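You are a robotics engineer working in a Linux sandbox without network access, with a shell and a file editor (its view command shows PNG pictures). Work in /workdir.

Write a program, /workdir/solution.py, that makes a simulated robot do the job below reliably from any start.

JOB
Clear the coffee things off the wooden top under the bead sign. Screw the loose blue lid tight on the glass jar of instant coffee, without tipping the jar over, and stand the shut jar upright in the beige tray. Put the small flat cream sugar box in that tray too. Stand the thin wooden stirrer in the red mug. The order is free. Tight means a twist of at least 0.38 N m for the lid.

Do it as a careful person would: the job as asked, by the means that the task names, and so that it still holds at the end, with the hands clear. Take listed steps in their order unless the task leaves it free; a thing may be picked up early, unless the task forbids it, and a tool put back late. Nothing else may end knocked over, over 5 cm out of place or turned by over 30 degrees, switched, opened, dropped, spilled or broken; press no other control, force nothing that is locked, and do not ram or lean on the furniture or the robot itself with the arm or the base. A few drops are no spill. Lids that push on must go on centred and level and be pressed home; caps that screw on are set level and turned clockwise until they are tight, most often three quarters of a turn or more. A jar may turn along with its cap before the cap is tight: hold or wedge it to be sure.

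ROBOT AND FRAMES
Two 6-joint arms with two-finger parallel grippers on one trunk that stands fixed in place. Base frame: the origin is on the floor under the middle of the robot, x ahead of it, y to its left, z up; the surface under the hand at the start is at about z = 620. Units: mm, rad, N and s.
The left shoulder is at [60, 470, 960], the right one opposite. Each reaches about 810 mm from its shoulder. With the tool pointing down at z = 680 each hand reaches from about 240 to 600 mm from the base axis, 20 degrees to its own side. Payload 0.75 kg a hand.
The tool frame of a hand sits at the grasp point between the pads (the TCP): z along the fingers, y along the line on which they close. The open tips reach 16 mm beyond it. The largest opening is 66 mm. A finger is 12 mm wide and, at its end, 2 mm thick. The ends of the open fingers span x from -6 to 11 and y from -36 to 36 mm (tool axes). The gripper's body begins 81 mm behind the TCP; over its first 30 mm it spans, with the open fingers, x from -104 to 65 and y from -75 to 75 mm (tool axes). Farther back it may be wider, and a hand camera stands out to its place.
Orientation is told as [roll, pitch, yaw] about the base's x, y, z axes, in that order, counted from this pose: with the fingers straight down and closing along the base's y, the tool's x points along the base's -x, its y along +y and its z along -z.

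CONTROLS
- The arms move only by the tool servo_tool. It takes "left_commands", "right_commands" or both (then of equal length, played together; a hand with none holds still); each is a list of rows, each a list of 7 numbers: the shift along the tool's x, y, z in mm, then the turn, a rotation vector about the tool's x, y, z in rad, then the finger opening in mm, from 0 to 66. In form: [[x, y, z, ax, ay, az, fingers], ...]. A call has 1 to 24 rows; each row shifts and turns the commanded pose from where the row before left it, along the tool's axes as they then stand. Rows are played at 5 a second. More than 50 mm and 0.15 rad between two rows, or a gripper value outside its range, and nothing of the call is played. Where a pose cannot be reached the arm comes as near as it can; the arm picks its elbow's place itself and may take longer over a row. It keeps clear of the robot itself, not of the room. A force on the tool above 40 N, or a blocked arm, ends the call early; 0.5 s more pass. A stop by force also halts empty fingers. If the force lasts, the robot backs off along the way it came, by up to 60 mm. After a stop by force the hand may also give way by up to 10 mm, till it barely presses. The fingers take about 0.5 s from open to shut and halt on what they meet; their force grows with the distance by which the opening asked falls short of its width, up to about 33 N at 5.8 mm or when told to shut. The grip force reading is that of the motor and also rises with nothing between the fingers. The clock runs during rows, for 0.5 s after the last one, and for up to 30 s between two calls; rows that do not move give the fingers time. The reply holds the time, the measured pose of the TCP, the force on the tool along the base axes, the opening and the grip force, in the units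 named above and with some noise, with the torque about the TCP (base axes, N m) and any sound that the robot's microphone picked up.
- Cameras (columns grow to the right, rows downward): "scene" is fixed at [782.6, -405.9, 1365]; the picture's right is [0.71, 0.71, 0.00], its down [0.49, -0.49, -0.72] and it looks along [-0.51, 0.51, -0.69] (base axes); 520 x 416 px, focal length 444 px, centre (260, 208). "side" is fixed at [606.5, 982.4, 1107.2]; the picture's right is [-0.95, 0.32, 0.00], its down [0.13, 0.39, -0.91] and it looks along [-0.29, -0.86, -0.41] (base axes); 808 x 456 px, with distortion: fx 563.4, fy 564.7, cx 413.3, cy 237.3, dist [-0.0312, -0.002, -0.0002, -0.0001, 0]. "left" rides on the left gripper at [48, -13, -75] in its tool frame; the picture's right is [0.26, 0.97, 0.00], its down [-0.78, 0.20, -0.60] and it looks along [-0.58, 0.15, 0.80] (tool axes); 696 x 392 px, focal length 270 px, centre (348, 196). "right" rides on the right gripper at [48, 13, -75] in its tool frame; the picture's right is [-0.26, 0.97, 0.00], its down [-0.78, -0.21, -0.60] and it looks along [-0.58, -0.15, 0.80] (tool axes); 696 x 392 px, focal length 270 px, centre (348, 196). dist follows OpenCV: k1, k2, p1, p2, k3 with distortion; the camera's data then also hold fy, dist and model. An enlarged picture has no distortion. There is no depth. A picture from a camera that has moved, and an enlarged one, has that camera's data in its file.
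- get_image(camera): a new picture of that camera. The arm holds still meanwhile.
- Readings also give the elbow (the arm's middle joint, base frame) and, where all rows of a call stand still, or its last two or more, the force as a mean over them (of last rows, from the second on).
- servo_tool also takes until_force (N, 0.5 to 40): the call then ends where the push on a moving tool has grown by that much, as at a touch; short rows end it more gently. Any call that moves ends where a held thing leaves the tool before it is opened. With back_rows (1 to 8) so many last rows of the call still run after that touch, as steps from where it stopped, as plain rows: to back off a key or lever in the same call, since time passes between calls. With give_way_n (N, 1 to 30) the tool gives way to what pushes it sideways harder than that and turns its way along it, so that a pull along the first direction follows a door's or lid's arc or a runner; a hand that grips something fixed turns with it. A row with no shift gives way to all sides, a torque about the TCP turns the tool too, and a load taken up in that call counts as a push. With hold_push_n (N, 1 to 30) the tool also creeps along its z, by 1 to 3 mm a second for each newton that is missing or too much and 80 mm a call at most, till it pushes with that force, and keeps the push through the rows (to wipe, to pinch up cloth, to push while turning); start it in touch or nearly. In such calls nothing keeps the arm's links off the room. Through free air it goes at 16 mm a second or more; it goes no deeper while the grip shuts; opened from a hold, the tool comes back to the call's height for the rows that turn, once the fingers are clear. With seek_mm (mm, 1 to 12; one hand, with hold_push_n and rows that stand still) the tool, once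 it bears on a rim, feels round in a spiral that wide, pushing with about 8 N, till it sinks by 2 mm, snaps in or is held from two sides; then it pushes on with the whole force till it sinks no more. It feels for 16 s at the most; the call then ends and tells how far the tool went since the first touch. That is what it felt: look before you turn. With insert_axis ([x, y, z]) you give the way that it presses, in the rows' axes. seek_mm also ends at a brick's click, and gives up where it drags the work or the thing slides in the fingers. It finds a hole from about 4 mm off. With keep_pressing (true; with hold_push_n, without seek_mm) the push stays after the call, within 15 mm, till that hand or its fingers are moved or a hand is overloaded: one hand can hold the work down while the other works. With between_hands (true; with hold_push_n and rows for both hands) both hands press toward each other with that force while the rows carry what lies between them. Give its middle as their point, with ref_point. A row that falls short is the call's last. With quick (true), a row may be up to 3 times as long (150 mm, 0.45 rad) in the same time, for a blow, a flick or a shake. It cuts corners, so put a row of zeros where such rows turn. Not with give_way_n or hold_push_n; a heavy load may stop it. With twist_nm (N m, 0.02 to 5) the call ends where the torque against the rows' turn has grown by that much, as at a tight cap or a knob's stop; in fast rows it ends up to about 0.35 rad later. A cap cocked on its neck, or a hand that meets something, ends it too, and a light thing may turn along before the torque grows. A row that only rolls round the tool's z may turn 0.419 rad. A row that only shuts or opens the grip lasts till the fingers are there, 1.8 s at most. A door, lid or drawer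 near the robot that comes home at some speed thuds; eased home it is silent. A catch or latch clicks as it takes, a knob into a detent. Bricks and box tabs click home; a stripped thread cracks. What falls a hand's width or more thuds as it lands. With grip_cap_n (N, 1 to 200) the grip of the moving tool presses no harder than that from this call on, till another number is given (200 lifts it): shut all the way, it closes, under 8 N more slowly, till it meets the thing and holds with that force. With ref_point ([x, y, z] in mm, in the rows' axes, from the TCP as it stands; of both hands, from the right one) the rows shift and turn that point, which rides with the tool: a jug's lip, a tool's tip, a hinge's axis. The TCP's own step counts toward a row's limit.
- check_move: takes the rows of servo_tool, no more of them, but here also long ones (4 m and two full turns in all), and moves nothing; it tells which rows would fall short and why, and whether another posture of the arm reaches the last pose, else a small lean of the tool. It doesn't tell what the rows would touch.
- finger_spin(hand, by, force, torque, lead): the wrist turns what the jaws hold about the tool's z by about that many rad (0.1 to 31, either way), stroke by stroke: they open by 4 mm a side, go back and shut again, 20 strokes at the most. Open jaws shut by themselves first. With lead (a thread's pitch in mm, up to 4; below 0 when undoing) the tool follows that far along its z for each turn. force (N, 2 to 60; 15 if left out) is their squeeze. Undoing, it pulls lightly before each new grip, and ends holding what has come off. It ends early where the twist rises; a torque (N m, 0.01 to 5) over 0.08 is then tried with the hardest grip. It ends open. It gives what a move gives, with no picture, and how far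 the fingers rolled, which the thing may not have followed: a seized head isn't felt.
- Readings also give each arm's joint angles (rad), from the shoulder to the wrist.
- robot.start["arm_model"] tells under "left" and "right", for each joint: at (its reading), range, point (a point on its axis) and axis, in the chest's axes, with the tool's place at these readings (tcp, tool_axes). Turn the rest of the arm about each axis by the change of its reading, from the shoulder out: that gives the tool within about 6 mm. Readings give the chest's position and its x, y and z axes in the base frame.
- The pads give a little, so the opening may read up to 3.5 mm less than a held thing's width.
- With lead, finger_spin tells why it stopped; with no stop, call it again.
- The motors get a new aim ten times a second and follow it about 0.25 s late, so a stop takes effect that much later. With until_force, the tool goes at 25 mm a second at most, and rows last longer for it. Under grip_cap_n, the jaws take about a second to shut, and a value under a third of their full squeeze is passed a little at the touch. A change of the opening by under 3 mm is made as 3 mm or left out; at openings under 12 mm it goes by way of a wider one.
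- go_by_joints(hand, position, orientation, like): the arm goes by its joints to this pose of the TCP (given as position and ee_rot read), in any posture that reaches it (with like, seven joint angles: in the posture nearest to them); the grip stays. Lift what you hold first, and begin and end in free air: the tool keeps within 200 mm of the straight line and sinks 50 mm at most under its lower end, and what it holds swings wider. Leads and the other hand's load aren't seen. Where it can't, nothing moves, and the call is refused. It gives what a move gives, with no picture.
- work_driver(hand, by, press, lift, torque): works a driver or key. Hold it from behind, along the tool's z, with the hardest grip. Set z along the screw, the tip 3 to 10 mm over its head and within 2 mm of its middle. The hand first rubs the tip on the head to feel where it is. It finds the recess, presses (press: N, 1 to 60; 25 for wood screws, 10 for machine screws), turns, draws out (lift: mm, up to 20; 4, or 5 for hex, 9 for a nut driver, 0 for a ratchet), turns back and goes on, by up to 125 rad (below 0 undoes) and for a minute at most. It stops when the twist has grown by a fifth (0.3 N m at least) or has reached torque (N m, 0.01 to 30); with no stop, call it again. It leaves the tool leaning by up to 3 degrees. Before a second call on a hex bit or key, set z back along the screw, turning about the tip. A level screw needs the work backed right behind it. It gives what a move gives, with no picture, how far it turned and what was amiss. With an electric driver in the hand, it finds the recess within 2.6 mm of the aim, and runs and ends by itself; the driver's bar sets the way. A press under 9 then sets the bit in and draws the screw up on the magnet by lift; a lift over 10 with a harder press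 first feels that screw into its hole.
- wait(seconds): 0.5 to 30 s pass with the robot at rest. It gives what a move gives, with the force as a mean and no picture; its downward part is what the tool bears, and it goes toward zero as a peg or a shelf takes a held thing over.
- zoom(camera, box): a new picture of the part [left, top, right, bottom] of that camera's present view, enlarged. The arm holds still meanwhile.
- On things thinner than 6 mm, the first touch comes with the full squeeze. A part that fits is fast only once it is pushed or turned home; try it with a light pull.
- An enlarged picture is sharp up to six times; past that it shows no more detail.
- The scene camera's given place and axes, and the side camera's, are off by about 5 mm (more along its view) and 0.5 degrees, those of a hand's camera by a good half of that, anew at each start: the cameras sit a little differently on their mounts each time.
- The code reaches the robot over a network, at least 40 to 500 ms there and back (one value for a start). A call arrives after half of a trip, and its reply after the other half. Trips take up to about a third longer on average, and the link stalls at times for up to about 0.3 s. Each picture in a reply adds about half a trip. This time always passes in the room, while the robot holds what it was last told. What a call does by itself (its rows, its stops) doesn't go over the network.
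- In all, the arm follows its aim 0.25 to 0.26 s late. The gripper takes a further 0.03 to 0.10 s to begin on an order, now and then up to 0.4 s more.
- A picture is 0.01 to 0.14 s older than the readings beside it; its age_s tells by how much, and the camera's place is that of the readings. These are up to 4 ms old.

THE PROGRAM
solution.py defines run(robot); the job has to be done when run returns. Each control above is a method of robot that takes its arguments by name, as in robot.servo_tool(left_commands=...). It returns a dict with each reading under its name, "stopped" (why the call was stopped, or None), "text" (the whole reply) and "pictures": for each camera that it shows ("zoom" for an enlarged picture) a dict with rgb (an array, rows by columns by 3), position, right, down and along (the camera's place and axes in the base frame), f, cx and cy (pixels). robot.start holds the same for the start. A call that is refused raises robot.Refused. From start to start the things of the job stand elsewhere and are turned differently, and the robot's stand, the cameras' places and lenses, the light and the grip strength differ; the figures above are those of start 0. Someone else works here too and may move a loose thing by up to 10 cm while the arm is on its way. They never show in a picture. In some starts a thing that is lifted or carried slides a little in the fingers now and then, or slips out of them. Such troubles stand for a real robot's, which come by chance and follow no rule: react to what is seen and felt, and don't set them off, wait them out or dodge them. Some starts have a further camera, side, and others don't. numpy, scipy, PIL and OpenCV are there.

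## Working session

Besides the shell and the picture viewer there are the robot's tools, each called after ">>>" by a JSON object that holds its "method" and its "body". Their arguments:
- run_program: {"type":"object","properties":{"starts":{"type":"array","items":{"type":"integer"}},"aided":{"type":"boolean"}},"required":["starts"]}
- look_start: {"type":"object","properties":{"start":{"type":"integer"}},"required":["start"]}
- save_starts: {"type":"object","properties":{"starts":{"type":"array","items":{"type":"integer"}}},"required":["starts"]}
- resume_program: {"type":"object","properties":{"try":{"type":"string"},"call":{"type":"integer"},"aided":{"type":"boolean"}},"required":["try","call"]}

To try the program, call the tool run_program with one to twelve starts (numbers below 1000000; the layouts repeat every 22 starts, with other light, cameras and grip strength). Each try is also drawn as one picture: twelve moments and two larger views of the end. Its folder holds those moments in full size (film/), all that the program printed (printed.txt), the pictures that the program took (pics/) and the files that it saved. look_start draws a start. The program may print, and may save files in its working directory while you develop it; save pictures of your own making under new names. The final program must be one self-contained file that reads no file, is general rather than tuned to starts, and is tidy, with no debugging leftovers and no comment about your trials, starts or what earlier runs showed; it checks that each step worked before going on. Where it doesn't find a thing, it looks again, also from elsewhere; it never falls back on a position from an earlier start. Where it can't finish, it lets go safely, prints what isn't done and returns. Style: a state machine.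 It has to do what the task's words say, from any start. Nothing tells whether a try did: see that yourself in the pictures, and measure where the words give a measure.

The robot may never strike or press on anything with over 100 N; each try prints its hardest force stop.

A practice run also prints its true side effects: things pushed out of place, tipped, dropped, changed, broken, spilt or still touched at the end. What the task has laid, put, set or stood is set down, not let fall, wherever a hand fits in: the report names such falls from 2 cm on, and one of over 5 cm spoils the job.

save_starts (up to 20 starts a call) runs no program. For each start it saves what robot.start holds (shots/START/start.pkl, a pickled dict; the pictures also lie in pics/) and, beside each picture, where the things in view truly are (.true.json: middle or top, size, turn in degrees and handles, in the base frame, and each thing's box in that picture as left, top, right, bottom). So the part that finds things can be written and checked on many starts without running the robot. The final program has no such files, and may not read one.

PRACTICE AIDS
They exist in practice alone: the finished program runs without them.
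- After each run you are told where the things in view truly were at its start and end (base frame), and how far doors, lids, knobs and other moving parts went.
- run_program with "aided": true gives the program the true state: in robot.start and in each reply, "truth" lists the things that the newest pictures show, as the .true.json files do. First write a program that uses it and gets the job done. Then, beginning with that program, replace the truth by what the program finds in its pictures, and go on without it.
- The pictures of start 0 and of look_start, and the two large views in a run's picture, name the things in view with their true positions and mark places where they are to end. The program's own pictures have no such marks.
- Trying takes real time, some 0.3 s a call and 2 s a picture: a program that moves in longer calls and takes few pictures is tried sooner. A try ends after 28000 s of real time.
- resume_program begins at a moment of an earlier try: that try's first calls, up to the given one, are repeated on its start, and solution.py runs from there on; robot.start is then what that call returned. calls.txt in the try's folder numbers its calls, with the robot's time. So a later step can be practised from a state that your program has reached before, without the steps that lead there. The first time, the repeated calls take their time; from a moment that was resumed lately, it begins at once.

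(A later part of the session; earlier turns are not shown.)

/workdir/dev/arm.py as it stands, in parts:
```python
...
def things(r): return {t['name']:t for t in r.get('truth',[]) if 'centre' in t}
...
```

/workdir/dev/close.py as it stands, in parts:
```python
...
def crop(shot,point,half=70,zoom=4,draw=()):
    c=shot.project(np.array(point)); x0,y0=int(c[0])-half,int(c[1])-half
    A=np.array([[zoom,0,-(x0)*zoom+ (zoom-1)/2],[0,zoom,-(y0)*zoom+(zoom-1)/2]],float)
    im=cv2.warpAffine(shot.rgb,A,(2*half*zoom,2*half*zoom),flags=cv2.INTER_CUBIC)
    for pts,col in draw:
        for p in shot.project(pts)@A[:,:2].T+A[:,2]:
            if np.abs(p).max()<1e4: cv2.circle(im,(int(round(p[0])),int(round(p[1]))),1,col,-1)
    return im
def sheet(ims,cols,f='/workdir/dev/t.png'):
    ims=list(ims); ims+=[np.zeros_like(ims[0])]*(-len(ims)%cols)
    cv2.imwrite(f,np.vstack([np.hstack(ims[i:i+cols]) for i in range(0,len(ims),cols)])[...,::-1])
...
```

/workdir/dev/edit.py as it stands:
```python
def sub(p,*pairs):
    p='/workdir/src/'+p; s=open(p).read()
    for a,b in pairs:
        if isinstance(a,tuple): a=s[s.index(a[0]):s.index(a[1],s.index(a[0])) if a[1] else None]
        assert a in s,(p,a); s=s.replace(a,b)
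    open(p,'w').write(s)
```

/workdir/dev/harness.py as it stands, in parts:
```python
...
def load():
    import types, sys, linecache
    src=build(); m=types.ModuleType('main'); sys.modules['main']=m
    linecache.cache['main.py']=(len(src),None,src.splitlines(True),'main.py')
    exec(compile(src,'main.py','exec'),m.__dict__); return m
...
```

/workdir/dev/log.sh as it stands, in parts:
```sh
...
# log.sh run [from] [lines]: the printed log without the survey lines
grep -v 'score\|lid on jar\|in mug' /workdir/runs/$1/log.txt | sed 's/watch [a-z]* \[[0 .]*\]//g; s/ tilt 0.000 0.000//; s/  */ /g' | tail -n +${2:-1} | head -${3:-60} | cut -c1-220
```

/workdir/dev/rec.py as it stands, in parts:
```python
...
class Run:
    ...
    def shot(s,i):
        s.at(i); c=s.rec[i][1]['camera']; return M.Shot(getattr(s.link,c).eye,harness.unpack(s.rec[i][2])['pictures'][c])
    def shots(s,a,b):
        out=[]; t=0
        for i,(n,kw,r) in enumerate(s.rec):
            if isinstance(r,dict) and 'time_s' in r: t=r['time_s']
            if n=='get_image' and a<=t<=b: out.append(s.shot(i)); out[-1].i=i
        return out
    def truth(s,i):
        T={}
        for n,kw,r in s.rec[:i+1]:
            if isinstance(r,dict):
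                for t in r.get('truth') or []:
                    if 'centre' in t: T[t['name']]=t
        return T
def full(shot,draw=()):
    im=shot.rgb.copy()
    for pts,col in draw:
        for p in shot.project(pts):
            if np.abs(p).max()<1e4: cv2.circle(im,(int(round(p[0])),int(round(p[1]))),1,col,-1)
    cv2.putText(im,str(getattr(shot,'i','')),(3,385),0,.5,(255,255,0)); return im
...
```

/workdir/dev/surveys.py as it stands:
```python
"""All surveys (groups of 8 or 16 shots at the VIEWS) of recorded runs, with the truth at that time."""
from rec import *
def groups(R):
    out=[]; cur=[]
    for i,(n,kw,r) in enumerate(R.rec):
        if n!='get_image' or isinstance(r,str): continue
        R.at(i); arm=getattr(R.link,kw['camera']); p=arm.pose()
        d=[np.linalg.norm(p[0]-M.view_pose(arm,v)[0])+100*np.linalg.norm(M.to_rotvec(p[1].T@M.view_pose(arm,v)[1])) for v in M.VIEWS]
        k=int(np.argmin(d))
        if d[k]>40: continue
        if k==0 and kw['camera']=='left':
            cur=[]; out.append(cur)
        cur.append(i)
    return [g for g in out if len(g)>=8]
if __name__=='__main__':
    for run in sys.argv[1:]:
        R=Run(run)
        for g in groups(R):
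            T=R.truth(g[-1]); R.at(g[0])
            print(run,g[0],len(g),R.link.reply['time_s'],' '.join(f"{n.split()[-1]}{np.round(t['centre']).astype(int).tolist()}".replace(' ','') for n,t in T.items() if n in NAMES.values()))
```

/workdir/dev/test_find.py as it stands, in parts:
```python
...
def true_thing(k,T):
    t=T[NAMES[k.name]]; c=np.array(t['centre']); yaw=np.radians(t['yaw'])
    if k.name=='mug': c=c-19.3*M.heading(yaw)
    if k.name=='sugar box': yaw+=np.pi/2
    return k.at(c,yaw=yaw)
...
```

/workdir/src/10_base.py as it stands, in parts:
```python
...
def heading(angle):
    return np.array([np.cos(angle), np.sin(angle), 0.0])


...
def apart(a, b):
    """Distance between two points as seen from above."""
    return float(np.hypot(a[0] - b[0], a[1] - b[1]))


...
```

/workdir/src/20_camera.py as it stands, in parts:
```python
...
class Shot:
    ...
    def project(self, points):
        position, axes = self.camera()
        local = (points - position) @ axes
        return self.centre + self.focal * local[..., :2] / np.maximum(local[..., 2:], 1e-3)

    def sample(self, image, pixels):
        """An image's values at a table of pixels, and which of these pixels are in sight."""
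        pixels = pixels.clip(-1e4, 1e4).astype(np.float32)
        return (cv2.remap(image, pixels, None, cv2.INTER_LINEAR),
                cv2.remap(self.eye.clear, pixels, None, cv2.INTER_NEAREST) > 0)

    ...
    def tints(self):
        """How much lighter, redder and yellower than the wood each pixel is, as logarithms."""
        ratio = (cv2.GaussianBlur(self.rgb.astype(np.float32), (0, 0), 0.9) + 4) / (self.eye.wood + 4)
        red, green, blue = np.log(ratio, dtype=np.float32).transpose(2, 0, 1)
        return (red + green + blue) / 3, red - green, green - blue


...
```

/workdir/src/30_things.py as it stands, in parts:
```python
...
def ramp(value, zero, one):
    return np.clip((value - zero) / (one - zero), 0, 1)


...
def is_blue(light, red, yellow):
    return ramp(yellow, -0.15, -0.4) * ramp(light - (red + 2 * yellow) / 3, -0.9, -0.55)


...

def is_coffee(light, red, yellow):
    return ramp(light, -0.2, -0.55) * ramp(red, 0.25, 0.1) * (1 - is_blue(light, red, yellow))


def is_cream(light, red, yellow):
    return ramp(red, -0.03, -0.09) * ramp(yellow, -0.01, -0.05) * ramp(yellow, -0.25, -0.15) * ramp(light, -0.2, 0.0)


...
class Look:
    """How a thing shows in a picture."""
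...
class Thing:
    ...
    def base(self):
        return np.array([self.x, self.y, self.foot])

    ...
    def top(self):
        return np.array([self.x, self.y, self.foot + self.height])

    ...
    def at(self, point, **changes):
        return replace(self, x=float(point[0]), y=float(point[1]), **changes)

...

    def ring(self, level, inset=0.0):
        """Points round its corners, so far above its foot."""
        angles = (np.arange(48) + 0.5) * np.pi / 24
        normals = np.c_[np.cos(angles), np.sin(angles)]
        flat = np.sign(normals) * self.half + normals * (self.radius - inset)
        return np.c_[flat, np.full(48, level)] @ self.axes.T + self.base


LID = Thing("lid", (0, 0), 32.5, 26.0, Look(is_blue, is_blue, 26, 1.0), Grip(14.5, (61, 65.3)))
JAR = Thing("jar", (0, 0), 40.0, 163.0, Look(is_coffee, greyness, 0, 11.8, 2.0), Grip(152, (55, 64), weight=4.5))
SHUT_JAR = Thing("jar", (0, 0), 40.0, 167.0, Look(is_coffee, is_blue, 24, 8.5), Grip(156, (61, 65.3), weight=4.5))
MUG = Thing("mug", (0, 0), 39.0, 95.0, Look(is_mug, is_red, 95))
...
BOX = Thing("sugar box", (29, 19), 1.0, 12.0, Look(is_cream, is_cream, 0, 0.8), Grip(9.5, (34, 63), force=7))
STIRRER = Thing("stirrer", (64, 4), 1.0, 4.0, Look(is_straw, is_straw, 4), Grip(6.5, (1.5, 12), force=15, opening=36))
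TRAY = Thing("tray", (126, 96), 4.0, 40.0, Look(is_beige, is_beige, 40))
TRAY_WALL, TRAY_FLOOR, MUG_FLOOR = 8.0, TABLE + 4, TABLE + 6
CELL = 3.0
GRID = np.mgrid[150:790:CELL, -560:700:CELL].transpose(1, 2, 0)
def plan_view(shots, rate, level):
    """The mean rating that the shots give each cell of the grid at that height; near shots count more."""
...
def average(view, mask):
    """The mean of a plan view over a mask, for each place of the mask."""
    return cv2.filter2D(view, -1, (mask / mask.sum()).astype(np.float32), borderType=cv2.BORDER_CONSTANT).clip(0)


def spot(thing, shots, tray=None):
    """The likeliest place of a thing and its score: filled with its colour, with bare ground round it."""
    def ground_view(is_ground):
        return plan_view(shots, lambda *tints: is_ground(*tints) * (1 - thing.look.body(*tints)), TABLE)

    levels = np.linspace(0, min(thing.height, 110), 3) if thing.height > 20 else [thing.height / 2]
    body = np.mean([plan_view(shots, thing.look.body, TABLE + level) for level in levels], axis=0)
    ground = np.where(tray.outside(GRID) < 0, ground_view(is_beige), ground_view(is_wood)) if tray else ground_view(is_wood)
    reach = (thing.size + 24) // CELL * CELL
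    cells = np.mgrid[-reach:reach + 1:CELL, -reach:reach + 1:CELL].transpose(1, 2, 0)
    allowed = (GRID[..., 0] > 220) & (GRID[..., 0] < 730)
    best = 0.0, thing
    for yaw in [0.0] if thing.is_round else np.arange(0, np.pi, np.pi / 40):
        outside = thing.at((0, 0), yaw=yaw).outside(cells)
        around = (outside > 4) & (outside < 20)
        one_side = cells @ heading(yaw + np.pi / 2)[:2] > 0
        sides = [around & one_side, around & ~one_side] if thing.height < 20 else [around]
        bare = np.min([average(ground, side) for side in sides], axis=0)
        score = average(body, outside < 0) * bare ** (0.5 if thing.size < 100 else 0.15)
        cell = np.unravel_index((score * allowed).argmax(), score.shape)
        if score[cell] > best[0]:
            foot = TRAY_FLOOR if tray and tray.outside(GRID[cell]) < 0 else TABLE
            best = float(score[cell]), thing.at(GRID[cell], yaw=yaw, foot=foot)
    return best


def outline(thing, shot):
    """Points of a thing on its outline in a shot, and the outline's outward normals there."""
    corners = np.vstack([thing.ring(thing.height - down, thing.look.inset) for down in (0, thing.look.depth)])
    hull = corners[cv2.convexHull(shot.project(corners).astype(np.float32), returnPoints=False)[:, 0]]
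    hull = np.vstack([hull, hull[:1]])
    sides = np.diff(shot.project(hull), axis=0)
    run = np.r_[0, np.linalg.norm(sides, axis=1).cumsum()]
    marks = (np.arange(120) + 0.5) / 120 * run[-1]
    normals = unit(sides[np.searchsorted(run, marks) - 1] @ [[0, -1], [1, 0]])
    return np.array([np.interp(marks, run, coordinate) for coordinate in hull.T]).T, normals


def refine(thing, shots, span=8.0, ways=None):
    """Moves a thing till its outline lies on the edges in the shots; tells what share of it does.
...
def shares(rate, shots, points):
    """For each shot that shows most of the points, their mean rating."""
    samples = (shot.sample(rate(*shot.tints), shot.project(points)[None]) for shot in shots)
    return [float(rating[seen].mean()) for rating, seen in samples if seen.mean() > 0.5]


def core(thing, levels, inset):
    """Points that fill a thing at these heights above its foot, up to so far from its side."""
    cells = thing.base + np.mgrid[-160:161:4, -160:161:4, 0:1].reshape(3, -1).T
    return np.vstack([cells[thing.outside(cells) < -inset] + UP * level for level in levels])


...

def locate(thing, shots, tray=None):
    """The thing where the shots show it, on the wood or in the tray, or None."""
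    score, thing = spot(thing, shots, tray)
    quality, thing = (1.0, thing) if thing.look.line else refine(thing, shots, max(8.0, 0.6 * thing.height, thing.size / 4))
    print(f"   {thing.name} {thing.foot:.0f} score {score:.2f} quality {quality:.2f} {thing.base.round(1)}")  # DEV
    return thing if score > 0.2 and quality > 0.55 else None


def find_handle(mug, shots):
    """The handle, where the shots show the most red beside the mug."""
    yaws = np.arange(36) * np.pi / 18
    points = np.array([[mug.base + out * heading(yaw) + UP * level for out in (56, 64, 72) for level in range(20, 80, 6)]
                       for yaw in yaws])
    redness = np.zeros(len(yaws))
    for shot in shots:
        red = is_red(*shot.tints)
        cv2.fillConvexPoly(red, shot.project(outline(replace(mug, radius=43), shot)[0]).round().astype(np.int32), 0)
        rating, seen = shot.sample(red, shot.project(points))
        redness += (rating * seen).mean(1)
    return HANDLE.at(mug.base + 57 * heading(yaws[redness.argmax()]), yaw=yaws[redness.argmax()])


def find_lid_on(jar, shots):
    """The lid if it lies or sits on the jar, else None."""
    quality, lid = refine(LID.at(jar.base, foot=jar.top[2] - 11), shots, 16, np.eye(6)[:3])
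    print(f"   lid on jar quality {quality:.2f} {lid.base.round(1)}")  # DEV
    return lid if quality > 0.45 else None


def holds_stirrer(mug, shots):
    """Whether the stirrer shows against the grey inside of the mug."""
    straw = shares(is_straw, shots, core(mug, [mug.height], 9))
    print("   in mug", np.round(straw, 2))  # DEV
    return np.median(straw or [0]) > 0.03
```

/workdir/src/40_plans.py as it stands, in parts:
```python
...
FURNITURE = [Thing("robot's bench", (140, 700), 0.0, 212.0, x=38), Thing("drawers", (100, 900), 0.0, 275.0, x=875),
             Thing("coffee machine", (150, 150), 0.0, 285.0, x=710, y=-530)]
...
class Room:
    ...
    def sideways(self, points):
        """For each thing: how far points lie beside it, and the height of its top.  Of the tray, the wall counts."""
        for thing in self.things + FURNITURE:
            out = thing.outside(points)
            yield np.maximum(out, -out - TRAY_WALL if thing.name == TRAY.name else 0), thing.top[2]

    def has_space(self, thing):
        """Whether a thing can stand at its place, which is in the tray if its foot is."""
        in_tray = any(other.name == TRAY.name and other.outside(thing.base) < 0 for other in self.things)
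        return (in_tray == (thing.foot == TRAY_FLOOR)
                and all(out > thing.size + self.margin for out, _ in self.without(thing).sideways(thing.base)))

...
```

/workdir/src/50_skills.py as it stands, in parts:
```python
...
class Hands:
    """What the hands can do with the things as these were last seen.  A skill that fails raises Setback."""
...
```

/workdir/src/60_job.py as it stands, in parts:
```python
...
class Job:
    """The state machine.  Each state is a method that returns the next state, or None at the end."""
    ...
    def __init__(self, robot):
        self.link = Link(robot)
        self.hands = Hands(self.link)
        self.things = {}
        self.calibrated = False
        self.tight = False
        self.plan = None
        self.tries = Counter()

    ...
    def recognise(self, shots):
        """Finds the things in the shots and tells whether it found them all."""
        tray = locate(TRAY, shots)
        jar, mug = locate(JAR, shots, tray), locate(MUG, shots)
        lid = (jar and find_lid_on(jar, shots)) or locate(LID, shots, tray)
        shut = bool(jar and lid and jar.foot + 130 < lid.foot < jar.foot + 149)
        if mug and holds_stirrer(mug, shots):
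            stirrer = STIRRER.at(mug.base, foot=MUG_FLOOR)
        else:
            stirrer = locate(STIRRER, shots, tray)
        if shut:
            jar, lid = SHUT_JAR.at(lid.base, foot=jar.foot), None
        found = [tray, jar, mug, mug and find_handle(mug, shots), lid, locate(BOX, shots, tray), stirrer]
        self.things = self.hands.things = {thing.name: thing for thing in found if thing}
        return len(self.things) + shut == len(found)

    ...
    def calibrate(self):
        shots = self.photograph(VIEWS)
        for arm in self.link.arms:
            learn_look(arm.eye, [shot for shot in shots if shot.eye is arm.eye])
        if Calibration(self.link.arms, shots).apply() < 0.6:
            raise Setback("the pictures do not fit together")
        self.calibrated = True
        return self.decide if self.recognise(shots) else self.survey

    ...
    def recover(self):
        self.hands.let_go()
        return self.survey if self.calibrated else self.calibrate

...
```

View /workdir/dev/t.png

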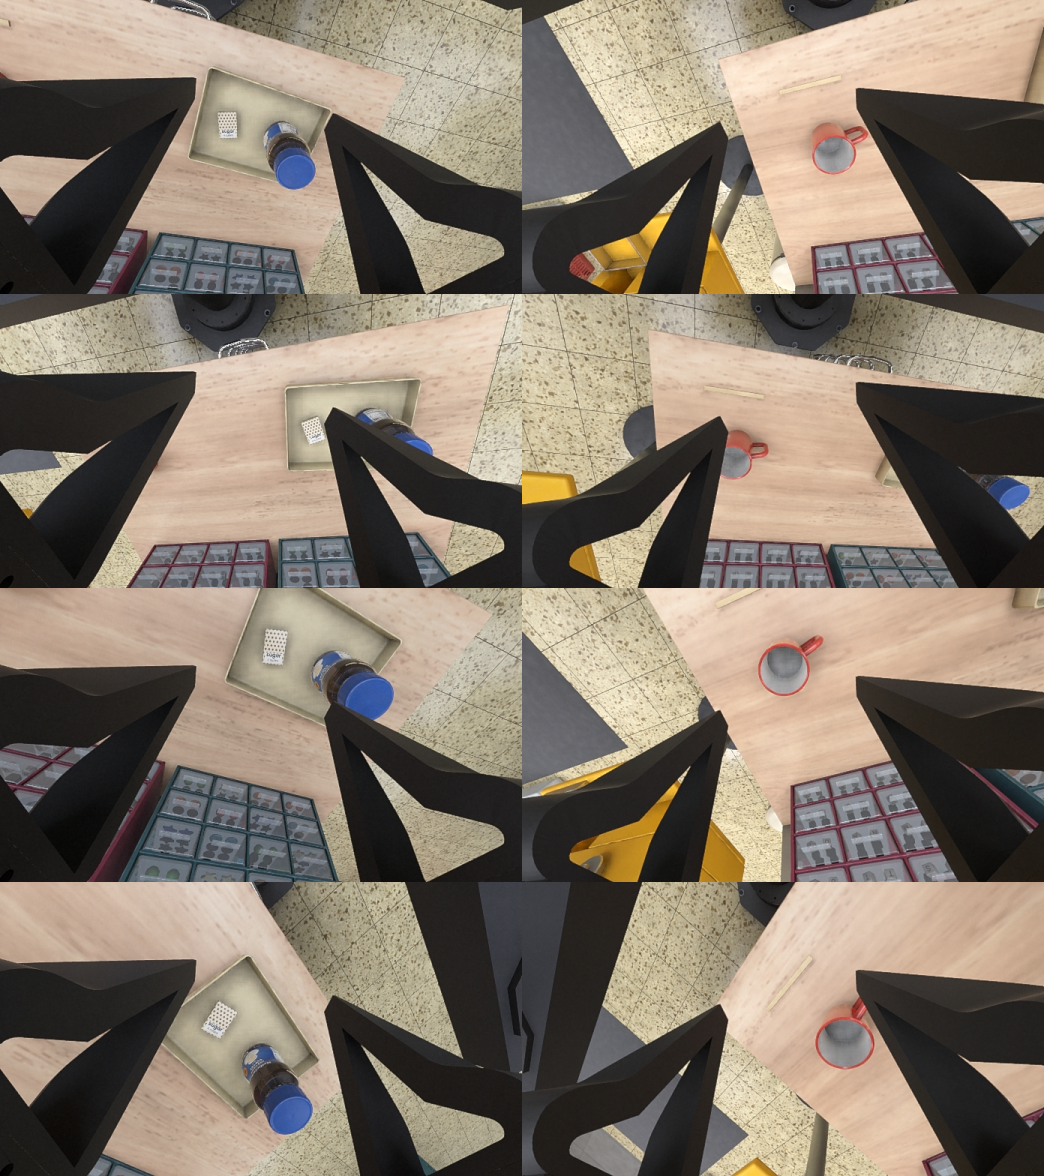

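```bash
cd /workdir/dev && rm -f t.png && python - <<'EOF'
from surveys import *
ims=[]
for run in ('044_start1','044_start5','044_start6','043_start4'):
    R=Run(run)
    for g in groups(R):
        T=R.truth(g[-1])
        if T['wooden stirrer']['centre'][2]>650:
            mug=true_thing(M.MUG,T); S=[R.shot(i) for i in g]
            print(run,g[0],T['wooden stirrer'],mug.base)
            n=0
            for s in S:
                p=s.project(mug.top)
                if 0<p[0]<696 and 0<p[1]<392 and s.eye.clear[int(p[1]),int(p[0])] and n<5:
                    ims.append(crop(s,mug.top,half=50,zoom=2)); n+=1
            ims+=[np.zeros_like(ims[0])]*(5-n)
            break
sheet(ims,5)
EOF
```

```text
044_start1 463 {'name': 'wooden stirrer', 'centre': [559.0, -55.0, 688.0], 'size': [130.0, 10.0, 4.0], 'yaw': -136.0, 'tilt': 70, 'foot_top_z': [626.0, 750.0]} [541.94 -69.02 620.  ]
044_start5 pairs 9680 share 0.79 t 8.0
    left [ 22.4  -0.1  -6.5 -16.6 -34.1  39.1] [-0.4 -1.9  0.6] [ 5. -2.] [-1.3 -0.  -0.5] [-0.4 -4.3 -0.6]
    right [  5.6  -2.8   7.9 -72.4  36.1   2.3] [0.4 1.9 1.4] [-2. 12.] [-0.1 -1.  -2.4] [-2.  -2.7  0.1]
044_start5 393 {'name': 'wooden stirrer', 'centre': [470.0, -232.0, 688.0], 'size': [130.0, 10.0, 4.0], 'yaw': -168.0, 'tilt': 74, 'foot_top_z': [626.0, 751.0]} [ 449.71 -233.35  620.  ]
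044_start6 pairs 9559 share 0.80 t 8.0
    left [-3.4  3.8  4.2 23.7 22.1 17.7] [ 0.4 -0.5  0.6] [-6. -1.] [ 2.1 -1.9 -2.8] [-3.5 -0.7 -0.1]
    right [ 14.4  -2.7  -1.1 -54.7  39.2  48.5] [-0.4  0.5 -0.4] [3. 5.] [ 2.1  0.4 -4.2] [-5.6 -3.   0.8]
044_start6 479 {'name': 'wooden stirrer', 'centre': [528.0, -49.0, 680.0], 'size': [130.0, 10.0, 4.0], 'yaw': -147.0, 'tilt': 54, 'foot_top_z': [626.0, 733.0]} [522.21 -54.   620.  ]
043_start4 434 {'name': 'wooden stirrer', 'centre': [598.0, -176.0, 680.0], 'size': [130.0, 10.0, 4.0], 'yaw': 24.0, 'tilt': 54, 'foot_top_z': [626.0, 733.0]} [ 591.79 -178.88  620.  ]
```

View /workdir/dev/t.png

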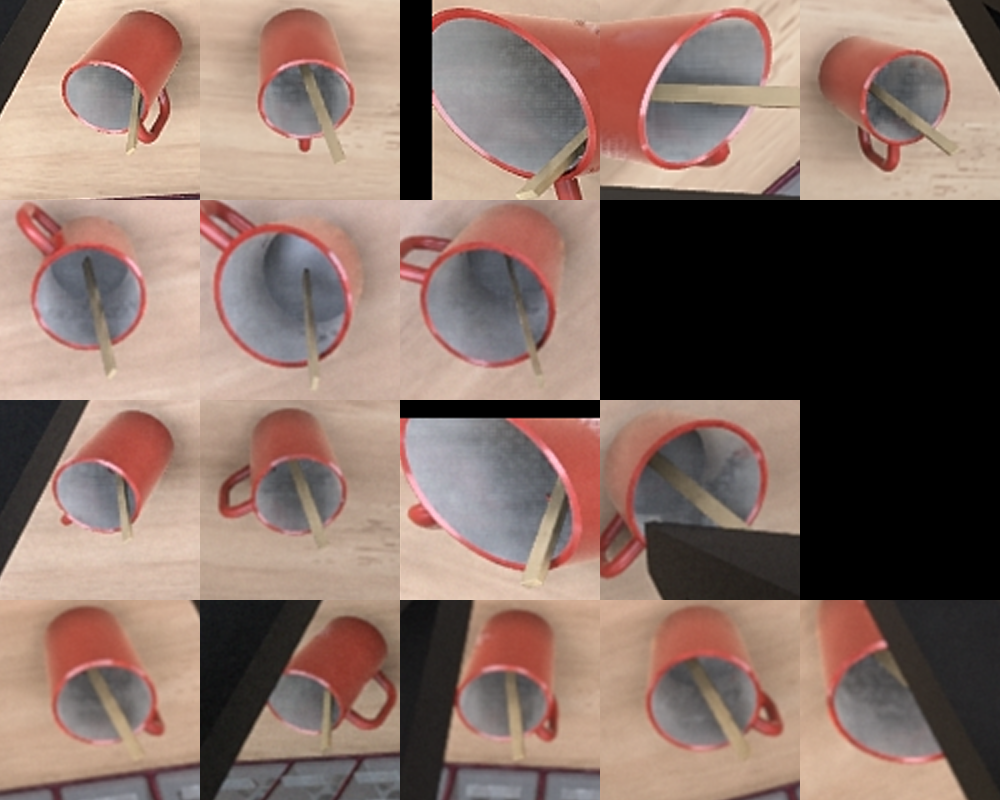

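```bash
cd /workdir/dev && cat > t_mug.py <<'EOF'
from surveys import *
import glob
runs=sorted(os.path.basename(p) for p in glob.glob('/workdir/runs/044_*'))+['043_start4']
for run in runs:
    R=Run(run); G=groups(R); pickle.dump(G,open(f'/workdir/runs/{run}/G.pkl','wb'))
    for g in (G[0],G[-1]):
        T=R.truth(g[-1]); S=[R.shot(i) for i in g[:8]]
        q,mug=M.refine(true_thing(M.MUG,T),S,16); pts=M.core(mug,[95],9); out=[]
        for s in S:
            (l,seen),(r,_),(y,_)=[s.sample(t,s.project(pts)[None]) for t in s.tints]
            if seen.mean()>.8: y=y[seen]; out.append((np.percentile(y,97)-np.median(y)))
        print(run,g[0],'IN ' if T['wooden stirrer']['centre'][2]>650 else 'out',np.round(out,2))
EOF
python t_mug.py | grep -v '^  *left \[\|^  *right \[\|pairs'
```

```text
044_start0 5 out [0.02 0.02]
044_start0 479 out [0.02 0.03 0.02]
044_start1 5 out [0.01 0.02 0.01]
044_start1 463 IN  [0.15 0.21 0.04]
044_start10 5 out [0.02 0.01]
044_start10 389 out [0.02 0.02]
044_start11 5 out [0.02 0.02]
044_start11 168 out [0.02 0.02]
044_start15 5 out [0.01 0.02 0.02 0.02 0.02]
044_start15 366 IN  [0.2  0.21 0.21 0.24 0.23]
044_start3 5 out [0.01 0.02 0.01]
044_start3 811 out [0.02 0.02 0.01 0.01]
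044_start5 5 out [0.01 0.03 0.02]
044_start5 393 IN  [0.18 0.14 0.11]
044_start6 5 out [0.01 0.01 0.01 0.04]
044_start6 479 IN  [0.18 0.19 0.2 ]
044_start7 5 out [0.01 0.02 0.02]
044_start7 646 out [0.01 0.02 0.02]
044_start8 5 out [0.01 0.04]
044_start8 687 out [0.01 0.04]
044_start9 5 out [0.01 0.01 0.02]
044_start9 797 out [0.01 0.01 0.02 0.03]
043_start4 5 out [0.01 0.01 0.01]
043_start4 434 IN  [0.2  0.19 0.2  0.22]
```

```bash
cd /workdir/dev && python - <<'EOF'
from edit import sub
sub('30_things.py',
(('def is_coffee(','def is_cream('),'''def is_jar(light, red, yellow):
    """Dark coffee or blue label."""
    return np.maximum(ramp(light, -0.2, -0.55) * ramp(red, 0.25, 0.1), is_blue(light, red, yellow))


'''),
('Look(is_coffee,','Look(is_jar,'),
(('def spot(','def outline('),'''def find_top(shots):
    """The cells of the grid that lie well within the wooden top."""
    wood = (plan_view(shots, is_wood, TABLE) > 0.5).astype(np.uint8)
    _, parts, sizes, _ = cv2.connectedComponentsWithStats(cv2.erode(wood, np.ones((5, 5), np.uint8)))
    biggest = (parts == 1 + sizes[1:, cv2.CC_STAT_AREA].argmax()).astype(np.uint8)
    return cv2.fillConvexPoly(biggest, cv2.convexHull(cv2.findNonZero(biggest)), 1) > 0


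def spot(thing, shots, free, tray=None):
    """The likeliest of the free cells for a thing and its score: filled with its colour, with bare ground round it."""
    def ground_view(is_ground):
        return plan_view(shots, lambda *tints: is_ground(*tints) * (1 - thing.look.body(*tints)), TABLE)

    levels = np.linspace(0, min(thing.height, 110), 3) if thing.height > 20 else [thing.height / 2]
    bodies = [plan_view(shots, thing.look.body, TABLE + level) for level in levels]
    ground = ground_view(is_wood)
    if tray:
        ground = np.where(tray.outside(GRID) < 0, ground_view(is_beige), ground)
    reach = (thing.size + 24) // CELL * CELL
    cells = np.mgrid[-reach:reach + 1:CELL, -reach:reach + 1:CELL].transpose(1, 2, 0)
    best = 0.0, thing
    for yaw in [0.0] if thing.is_round else np.arange(0, np.pi, np.pi / 40):
        outside = thing.at((0, 0), yaw=yaw).outside(cells)
        around = (outside > 4) & (outside < 20)
        one_side = cells @ heading(yaw + np.pi / 2)[:2] > 0
        sides = [around & one_side, around & ~one_side] if thing.height < 20 else [around]
        bare = np.min([average(ground, side) for side in sides], axis=0)
        filled = np.min([average(body * free, outside < 0) for body in bodies], axis=0)
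        score = filled * bare ** (0.5 if thing.size < 100 else 0.15)
        cell = np.unravel_index(score.argmax(), score.shape)
        if score[cell] > best[0]:
            foot = TRAY_FLOOR if tray and tray.outside(GRID[cell]) < 0 else TABLE
            best = float(score[cell]), thing.at(GRID[cell], yaw=yaw, foot=foot)
    return best


'''))
EOF
cat > t_spot.py <<'EOF'
from surveys import *
import glob
runs=sys.argv[1:] or sorted(os.path.basename(p) for p in glob.glob('/workdir/runs/044_*'))+['043_start4']
ims=[]
for run in runs:
    R=Run(run); G=pickle.load(open(f'/workdir/runs/{run}/G.pkl','rb')); top=M.find_top(R.survey)
    im=(M.plan_view(R.survey,M.is_wood,620)*255).astype(np.uint8); im=np.dstack([im,im,top*120]).astype(np.uint8); ims.append(im)
    for g in (G[0],G[-1]):
        T=R.truth(g[-1]); S=[R.shot(i) for i in g[:8]]; line=f'{run[4:]} {g[0]}'; tray=None
        for k in (M.TRAY,M.JAR,M.MUG,M.BOX,M.STIRRER,M.LID):
            tr=true_thing(k,T); sc,f=M.spot(k,S,top,tray)
            q,h=M.refine(f,S,max(8.0,0.6*k.height,k.size/4)) if k is not M.JAR else (0,f)
            if k is M.TRAY: tray=h
            line+=f' |{k.name[:3]} {sc:.2f} {M.apart(f.base,tr.base):3.0f} {q:.2f} {M.apart(h.base,tr.base):3.0f}'
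        print(line,flush=True)
sheet(ims,3)
EOF
rm -f t.png; time python t_spot.py
```

```text
start0 5 |tra 0.80  11 0.90   3 |jar 0.48   2 0.00   2 |mug 0.43   2 0.77   2 |sug 0.84   2 0.99   3 |sti 0.85   5 0.96   2 |lid 0.73   2 0.98   1
start0 479 |tra 0.80  11 0.91   2 |jar 0.66   4 0.00   4 |mug 0.45   5 0.76   3 |sug 0.72   6 0.99   3 |sti 0.84   5 0.95   2 |lid 0.42  30 0.12  28
start1 5 |tra 0.82   4 0.94   8 |jar 0.59   5 0.00   5 |mug 0.47  14 0.85   4 |sug 0.87   6 1.00   5 |sti 0.95   2 1.00   2 |lid 0.72   4 0.90   4
start1 463 |tra 0.62  17 0.82   9 |jar 0.62  11 0.00  11 |mug 0.40  21 0.84   3 |sug 0.89   9 1.00   9 |sti 0.54 508 0.79 502 |lid 0.27  60 0.17  73
start10 5 |tra 0.88   3 0.96   3 |jar 0.61   9 0.00   9 |mug 0.52  16 0.87   8 |sug 0.71   6 0.89   4 |sti 0.91   4 1.00   5 |lid 0.80   2 1.00   3
start10 389 |tra 0.68   1 0.87   3 |jar 0.55   6 0.00   6 |mug 0.53  14 0.87   8 |sug 0.78   6 0.99   4 |sti 0.89   4 1.00   5 |lid 0.39  72 0.17  66
start11 5 |tra 0.89   2 0.92   1 |jar 0.62   4 0.00   4 |mug 0.47  19 0.92   2 |sug 0.84   4 1.00   1 |sti 0.92   1 1.00   1 |lid 0.85   2 1.00   1
start11 168 |tra 0.89   2 0.92   1 |jar 0.64   4 0.00   4 |mug 0.47  19 0.87   2 |sug 0.83   4 1.00   1 |sti 0.91   1 1.00   1 |lid 0.84   1 1.00   1
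start15 5 |tra 0.89   9 0.98  11 |jar 0.52  13 0.00  13 |mug 0.44  17 0.77  11 |sug 0.62  15 0.87  10 |sti 0.71   8 0.92   9 |lid 0.77  11 0.96   9
start15 366 |tra 0.72   8 0.89  11 |jar 0.50  16 0.00  16 |mug 0.41  22 0.72  11 |sug 0.51  15 0.84  10 |sti 0.51 282 0.67 261 |lid 0.44 143 0.24 132
start3 5 |tra 0.88   2 0.97   4 |jar 0.66   1 0.00   1 |mug 0.50  31 0.82   6 |sug 0.85   1 1.00   2 |sti 0.88   8 1.00   7 |lid 0.65   4 0.81   4
start3 811 |tra 0.66   5 0.92   4 |jar 0.56   9 0.00   9 |mug 0.49  31 0.80   6 |sug 0.75   7 0.97   3 |sti 0.90   8 1.00   8 |lid 0.34 104 0.20 109
start5 5 |tra 0.89  13 0.95  12 |jar 0.56   6 0.00   6 |mug 0.43  10 0.85  11 |sug 0.79  10 0.98   9 |sti 0.81   5 0.98   8 |lid 0.76   4 0.96   6
start5 393 |tra 0.67  14 0.85  12 |jar 0.54  14 0.00  14 |mug 0.36  10 0.86  11 |sug 0.92  11 1.00  11 |sti 0.52 638 0.66 655 |lid 0.30  14 0.35  13
start6 5 |tra 0.90   6 0.98   5 |jar 0.57   9 0.00   9 |mug 0.47  17 0.75   5 |sug 0.91   6 0.99   7 |sti 0.94   9 1.00   7 |lid 0.78   7 1.00   7
start6 479 |tra 0.71  11 0.86   5 |jar 0.74   3 0.00   3 |mug 0.38  25 0.69   5 |sug 0.93   5 1.00   7 |sti 0.55 360 0.76 357 |lid 0.28 122 0.16 119
start7 5 |tra 0.88   6 0.95   5 |jar 0.54   4 0.00   4 |mug 0.41  10 0.82   4 |sug 0.79   4 0.98   5 |sti 0.73   5 1.00   5 |lid 0.68   4 0.89   5
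start7 646 |tra 0.66   5 0.89   5 |jar 0.59   7 0.00   7 |mug 0.42  10 0.84   4 |sug 0.86   4 0.99   5 |sti 0.75   5 0.99   4 |lid 0.41 142 0.13 131
start8 5 |tra 0.87   5 0.88   5 |jar 0.65   7 0.00   7 |mug 0.42   3 0.81   9 |sug 0.78   9 1.00   7 |sti 0.91   6 1.00   8 |lid 0.74   7 0.94   7
start8 687 |tra 0.67   4 0.74   5 |jar 0.58  13 0.00  13 |mug 0.42   5 0.78   9 |sug 0.86   6 1.00   5 |sti 0.92   6 1.00   8 |lid 0.37  89 0.15  94
start9 5 |tra 0.88   3 0.99   5 |jar 0.49   6 0.00   6 |mug 0.43  10 0.85   6 |sug 0.71   5 0.92   6 |sti 0.94   6 1.00   8 |lid 0.81   7 1.00   7
start9 797 |tra 0.88   3 0.96   5 |jar 0.68   8 0.00   8 |mug 0.43  10 0.87   6 |sug 0.80   7 1.00   7 |sti 0.94   6 1.00   8 |lid 0.32  39 0.11  42
start4 5 |tra 0.88   2 0.91   2 |jar 0.61   5 0.00   5 |mug 0.50  16 0.82   5 |sug 0.82   4 1.00   1 |sti 0.95   3 1.00   3 |lid 0.81   2 0.95   2
start4 434 |tra 0.68   3 0.86   2 |jar 0.57   9 0.00   9 |mug 0.44  22 0.79   5 |sug 0.91   4 1.00   2 |sti 0.39 489 0.57 475 |lid 0.34  90 0.13  92
real	1m33.818s
user	1m31.982s
sys	0m1.495s
```

View /workdir/dev/t.png

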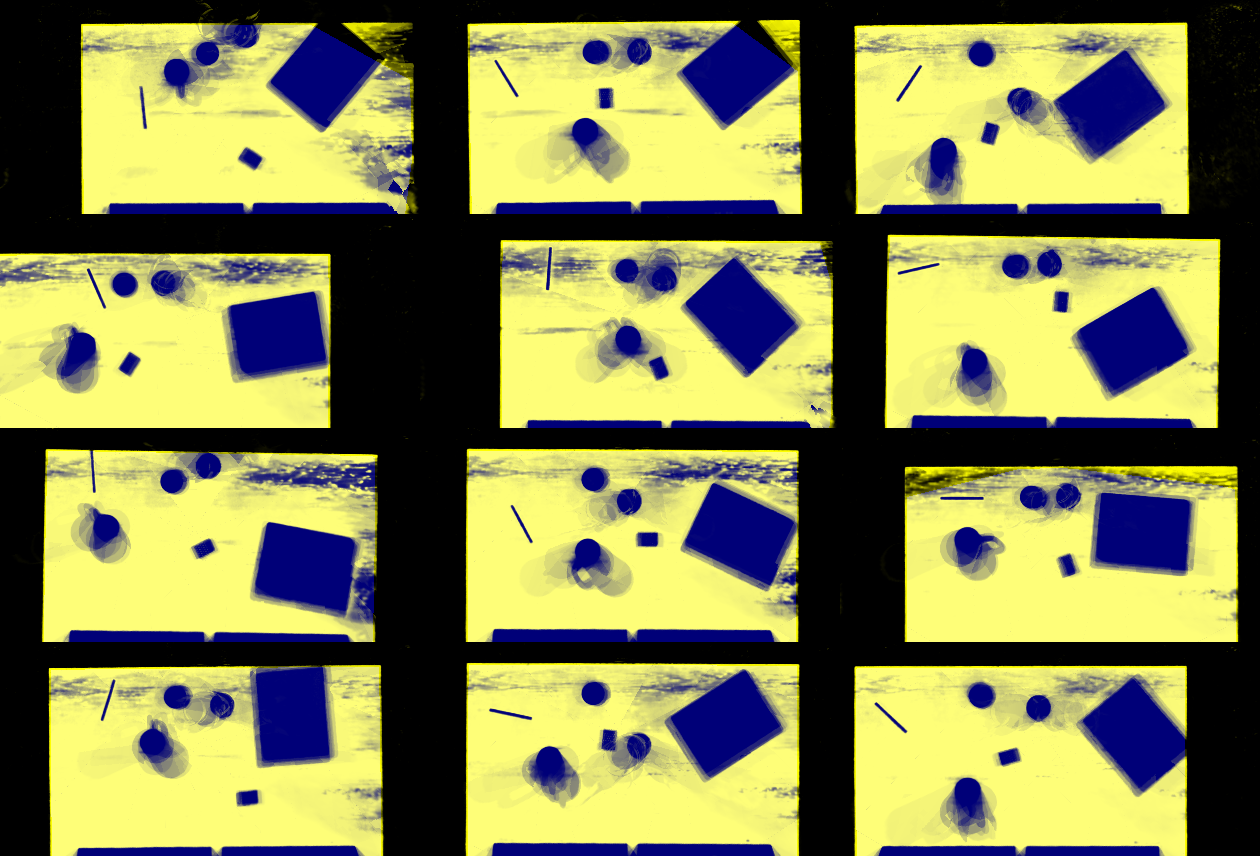

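```bash
cd /workdir/dev && python - <<'EOF'
from edit import sub
sub('30_things.py',
(('def find_top(','def spot('),'''def find_top(shots):
    """The cells of the grid that lie on the wooden top, in front of the drawers."""
    wood = cv2.erode((plan_view(shots, is_wood, TABLE) > 0.35).astype(np.uint8), np.ones((5, 5), np.uint8))
    _, parts, sizes, _ = cv2.connectedComponentsWithStats(wood)
    biggest = (parts == 1 + sizes[1:, cv2.CC_STAT_AREA].argmax()).astype(np.uint8)
    corners = cv2.boxPoints(cv2.minAreaRect(cv2.findNonZero(biggest)))
    return (cv2.fillConvexPoly(biggest, corners.round().astype(np.int32), 1) > 0) & (GRID[..., 0] < 750)


'''),
(('def locate(','def find_handle('),'''def locate(thing, shots, free, tray=None):
    """The thing where the shots show it, on the wood or in the tray, or None.  Its cells are no longer free."""
    score, thing = spot(thing, shots, free, tray)
    span = max(8.0, 0.6 * thing.height, thing.size / 4)
    quality, thing = (1.0, thing) if thing.look.line else refine(thing, shots, span)
    print(f"   {thing.name} {thing.foot:.0f} score {score:.2f} quality {quality:.2f} {thing.base.round(1)}")  # DEV
    if score < 0.25 or quality < 0.5:
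        return None
    free &= thing.beside(GRID) > 6
    return thing


'''),
('''    def ring(self''','''    def beside(self, points):
        """How far points lie beside it.  Of the tray, only the wall counts."""
        out = self.outside(points)
        return np.maximum(out, -out - TRAY_WALL if self.name == TRAY.name else 0)

    def ring(self'''),
(('def holds_stirrer(',None),'''def holds_stirrer(mug, shots):
    """Whether the stirrer shows as a yellow streak in the grey inside of the mug."""
    mouth = core(mug, [mug.height], 9)
    samples = [shot.sample(shot.tints[2], shot.project(mouth)[None]) for shot in shots]
    streaks = [np.percentile(yellow[seen], 97) - np.median(yellow[seen]) for yellow, seen in samples if seen.mean() > 0.7]
    print("   in mug", np.round(streaks, 2))  # DEV
    return np.median(streaks or [0]) > 0.075
'''))
sub('40_plans.py',
(('        """For each thing: how far points','    def has_space'),'''        """For each thing: how far points lie beside it, and the height of its top."""
        return ((thing.beside(points), thing.top[2]) for thing in self.things + FURNITURE)

'''))
sub('60_job.py',
(('        tray = locate(TRAY','        self.things = self.hands'),'''        free = self.top.copy()
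        tray = locate(TRAY, shots, free)
        mug, jar = locate(MUG, shots, free), locate(JAR, shots, free, tray)
        lid = (jar and find_lid_on(jar, shots)) or locate(LID, shots, free, tray)
        box = locate(BOX, shots, free, tray)
        shut = bool(jar and lid and jar.foot + 130 < lid.foot < jar.foot + 149)
        if mug and holds_stirrer(mug, shots):
            stirrer = STIRRER.at(mug.base, foot=MUG_FLOOR)
        else:
            stirrer = locate(STIRRER, shots, free, tray)
        if shut:
            jar, lid = SHUT_JAR.at(lid.base, foot=jar.foot), None
        found = [tray, jar, mug, mug and find_handle(mug, shots), lid, box, stirrer]
'''),
('        self.calibrated = False\n','        self.top = None                 # the cells of the wooden top, known once the arms are calibrated\n'),
('        self.calibrated = True\n','        self.top = find_top(shots)\n'),
('self.survey if self.calibrated else self.calibrate','self.calibrate if self.top is None else self.survey'))
EOF
cat > t_rec.py <<'EOF'
"""t_rec.py [all] RUN..: recognise on recorded surveys; prints the weakest figures and each miss"""
from surveys import *
import glob, io, contextlib, re, collections
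runs=[os.path.basename(p) for a in sys.argv[1:] for p in sorted(glob.glob('/workdir/runs/'+a))]
W=collections.defaultdict(list)
for run in runs:
    with contextlib.redirect_stdout(io.StringIO()): R=Run(run)
    J=M.Job.__new__(M.Job); J.hands=M.Hands(R.link); J.top=M.find_top(R.survey); off=None
    for g in groups(R):
        T=R.truth(g[-1]); S=[R.shot(i) for i in g[:8]]; f=io.StringIO()
        if not all(n in T for n in NAMES.values()): continue
        with contextlib.redirect_stdout(f): ok=J.recognise(S)
        bad=[]
        for k in KINDS:
            tr=true_thing(k,T); z=T[NAMES[k.name]]['centre'][2]; th=J.things.get(k.name)
            if k is M.LID and 770<z<783:
                if th or 'jar' not in J.things or J.things['jar'].height!=167: bad.append('not shut')
            elif k is M.STIRRER and z>660:
                if not th or th.foot!=M.MUG_FLOOR: bad.append('not in mug')
            elif not th or M.apart(th.base,tr.base)>16 or (k in (M.BOX,M.JAR) and (th.foot==624)!=(z-k.height/2>622)): bad.append(k.name)
        for m in re.finditer(r'   ([a-z ]+) (\d+) score (\S+) quality (\S+)',f.getvalue()): W[m[1]].append((float(m[3]),float(m[4])))
        for m in re.finditer(r'lid on jar quality (\S+)',f.getvalue()): W['lid on' if T['lid']['centre'][2]>700 else 'lid off'].append((0,float(m[1])))
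        if bad or not ok: print(run,g[0],ok,bad,f.getvalue(),flush=True)
for k,v in W.items(): print(k,len(v),'min',np.min(v,0),'p10',np.percentile(v,10,axis=0),'max',np.max(v,0))
EOF
(python t_rec.py '044_start[0135]' '044_start1[015]' '039_*' > /tmp/r1.txt 2>&1 &) ; python t_rec.py '044_start[6789]' '043_start*' > /tmp/r2.txt 2>&1; cat /tmp/r2.txt; sleep 100; cat /tmp/r1.txt
```

```text
tray 60 min [0.65 0.74] p10 [0.68 0.86] max [0.9  0.99]
mug 60 min [0.38 0.69] p10 [0.42 0.71] max [0.5  0.88]
jar 60 min [0.46 1.  ] p10 [0.53 1.  ] max [0.74 1.  ]
lid 26 min [0.66 0.81] p10 [0.68 0.89] max [0.85 1.  ]
sugar box 60 min [0.61 0.72] p10 [0.74 0.9 ] max [0.94 1.  ]
stirrer 58 min [0.73 0.99] p10 [0.77 1.  ] max [0.95 1.  ]
lid off 26 min [0. 0.] p10 [0.   0.01] max [0.   0.13]
lid on 34 min [0.   0.82] p10 [0.   0.88] max [0. 1.]
044_start15 113 True ['jar']    tray 620 score 0.89 quality 0.99 [443.5 393.3 620. ]
   mug 620 score 0.40 quality 0.74 [522.7  61.9 620. ]
   jar 620 score 0.56 quality 1.00 [414. 109. 620.]
   lid on jar quality 0.06 [404.8 124.4 755.7]
   lid 620 score 0.82 quality 1.00 [303.5  38.6 620. ]
   sugar box 620 score 0.55 quality 0.85 [603.9 159.3 620. ]
   in mug [0.02 0.01 0.02 0.02 0.02]
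   stirrer 620 score 0.86 quality 1.00 [ 312.5 -174.1  620. ]

tray 67 min [0.65 0.82] p10 [0.67 0.88] max [0.9 1. ]
mug 67 min [0.36 0.69] p10 [0.41 0.74] max [0.53 0.92]
jar 67 min [0.48 1.  ] p10 [0.53 1.  ] max [0.68 1.  ]
lid 38 min [0.64 0.8 ] p10 [0.67 0.88] max [0.85 1.  ]
sugar box 67 min [0.51 0.75] p10 [0.63 0.84] max [0.93 1.  ]
stirrer 64 min [0.71 0.92] p10 [0.8  0.96] max [0.96 1.  ]
lid off 38 min [0.   0.01] p10 [0.   0.04] max [0.   0.26]
lid on 29 min [0.   0.87] p10 [0.   0.91] max [0. 1.]
```

```bash
cd /workdir/dev && for s in 0 9; do grep -n 'watch jar\|STEP\|Setback' ../runs/044_start$s/log.txt | sed 's/watch \(mug\|tray\) \[[0-9 .]*\]//g; s/  */ /g' | cut -c1-150 | grep -v 'jar \[[0 .]*\]' ; done
```

```text
9:STEP 56.7 box_to_tray 24.0 Transfer [608.01 197.37 629.5 0.5 -0.12] left sugar box 85 [392.85 359.75 633.5 0.5 -1.14]
12:Setback: the sugar box is not where it was expected.
21:STEP 103.1 lid_to_jar 4.0 Transfer [255. 178. 772. 0. 0.] left jar 18 [365. 140. 772. 0. 0.]
22: watch jar [0.07] look jar q 0.72 d [-0.1 -0.8 0. ] tilt 0.000 0.000
35:STEP 166.2 lid_to_jar 4.0 Capping [309.87 61.35 634.5 0. 1.14]
37: watch jar [0.02 0.04] look lid q 1.00 d [-0.9 -0.7 0. ] tilt 0.000 0.000
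41: watch jar [0.06 0.04] look lid q 1.00 d [0.1 0.1 1.5] tilt 0.000 0.000
44: watch jar [0.01 0.04] pressed [ 0.5 -0.6 -0.6] [ 9.4 -11.2 21.2]
61:STEP 280.4 lid_to_jar 12.0 Tightening [358.81 145.07 776. 0. 1.2 ]
62: watch jar [0.01] look jar q 1.00 d [-1.6 -1.3 0. ] tilt 0.000 0.000
98:Setback: the lid does not get tight.
115:STEP 592.2 stirrer_to_mug 12.0 Transfer [ 419.29 -137.44 626.5 0. 2.5 ] right stirrer 300 [367.32 -22.73 746.15 1.45 0. ]
116: watch jar [0.42]Setback: the jar has been moved.
133:STEP 659.4 stirrer_to_mug 12.0 Transfer [ 419.37 -137.28 626.5 0. 2.5 ] right stirrer 300 [367.32 -22.95 746.15 1.45 0. ]
134: watch jar [0.39]Setback: the jar has been moved.
151:STEP 726.6 stirrer_to_mug 12.0 Transfer [ 419.49 -137.44 626.5 0. 2.5 ] right stirrer 300 [367.53 -22.95 746.15 1.45 0. ]
152: watch jar [0.39]Setback: the jar has been moved.
169:STEP 794.4 stirrer_to_mug 12.0 Transfer [ 419.18 -137.46 626.5 0. 2.5 ] right stirrer 300 [367.32 -22.95 746.15 1.45 0. ]
170: watch jar [0.39]Setback: the jar has been moved.
9:STEP 64.5 lid_to_jar 24.0 Transfer [462. 97. 772. 0.2 0. ] left jar 18 [380. 95. 772. 0.2 0. ]
10: watch jar [0.12 0.02] look jar q 0.63 d [-3.2 -0.7 0. ] tilt 0.000 0.000
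23:STEP 128.4 lid_to_jar 24.0 Transfer [381. 97. 772. 0. 0.] left jar 18 [380. 110. 772. 0. 0.]
24: watch jar [0.07 0.02] look jar q 0.82 d [-4.1 1.5 0. ] tilt 0.000 0.000
37:STEP 196.5 lid_to_jar 24.0 Transfer [303.87 -42.21 634.5 0. 0.38] right lid 18 [305. 5. 634.5 0. 0.76]
38: watch jar [0. 0.02] look lid q 1.00 d [ 0. -0.7 0. ] tilt 0.000 0.000
51:STEP 261.7 lid_to_jar 24.0 Capping [303.52 7. 634.5 0. 1.14]
53: watch jar [0.01 0.02] look lid q 1.00 d [-0.8 -0.5 0. ] tilt 0.000 0.000
57: watch jar [0.06 0.02] look lid q 0.98 d [-0. 0.6 -0.7] tilt 0.000 0.000
60: watch jar [0.02 0.02] pressed [ 0.6 0.5 -1. ] [ 6.5 -7.7 19.8]
78:STEP 383.1 box_to_tray 24.0 Transfer [440.01 3.01 629.5 0.5 0.51] left sugar box 85 [430.62 311.52 633.5 0.5 0.38]
79: watch jar [0.27]Setback: the jar has been moved.
96:STEP 458.3 box_to_tray 24.0 Transfer [440.01 3.01 629.5 0.5 0.51] left sugar box 85 [430.62 311.27 633.5 0.5 0.38]
97: watch jar [0.2 0.26]Setback: the jar has been moved.
114:STEP 534.0 box_to_tray 24.0 Transfer [440.17 3.01 629.5 0.5 0.52] left sugar box 85 [430.62 311.52 633.5 0.5 0.38]
115: watch jar [0.29]Setback: the jar has been moved.
131:STEP 608.5 lid_to_jar 24.0 Tightening [373.81 119.81 776. 0. 1.18]
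132: watch jar [0.04] look jar q 1.00 d [-1.2 -1.5 0. ] tilt 0.000 0.000
168:Setback: the right arm was stopped: stopped in row 12 (right hand): the force on the tool passed its limit at 40 N (the readings are from after th
184:STEP 947.0 lid_to_jar 24.0 Tightening [380.41 125.52 776. 0. 1.16]
185: watch jar [0.03] look jar q 1.00 d [-1.3 -0.9 0. ] tilt 0.000 0.000
221:Setback: the right arm was stopped: stopped in row 12 (right hand): the force on the tool passed its limit at 40 N (the readings are from after th
237:STEP 1279.2 lid_to_jar 24.0 Transfer [405.63 132.15 776. 0. 0. ] left jar 58 [380. 95. 776. 0. 0.]
238: watch jar [0.03 0.01] look jar q 1.00 d [-1.6 0.3 0. ] tilt 0.000 0.000
250:STEP 1344.3 box_relay 12.0 Transfer [440.17 3.17 629.5 0.7 0.57] right sugar box 190 [305. 35. 629.5 0.7 0.38]
251: watch jar [0. 0.02] look sugar box q 0.99 d [ 0.2 -0.4 0. ] tilt 0.000 0.000
263:STEP 1411.8 box_to_tray 4.0 Transfer [306.83 35.51 629.5 0.2 0.7 ] left sugar box 190 [419.17 303.48 633.5 0.2 0.38]
264: watch jar [0.01 0.03] look sugar box q 0.98 d [ 0. -0.4 0. ] tilt 0.000 0.000
268:Setback: the left arm was stopped: stopped in row 6 (left hand): the held thing left the tool; the commanded pose is now the measured one.
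```

```bash
cd /workdir/dev && rm -f t.png && python - <<'EOF'
from surveys import *
ims=[]
for run,a,b in (('044_start0',592,615),('044_start9',383,400),('044_start9',458,470)):
    R=Run(run)
    for s in R.shots(a+1,b)[:2]:
        T=R.truth(s.i); j=true_thing(M.SHUT_JAR,T); pts=M.core(j,np.array([.2,.8])*95,9)
        sh=M.shares(M.is_wood,[s],pts); print(run,s.i,sh)
        if sh: ims.append(full(s,[(pts[::5],(0,255,0))]))
sheet(ims,2)
EOF
```

```text
044_start0 373 [0.003962809219956398]
044_start0 374 [0.0]
044_start9 255 []
044_start9 256 [0.002570988144725561]
044_start9 302 []
044_start9 303 [0.001485674292780459]
```

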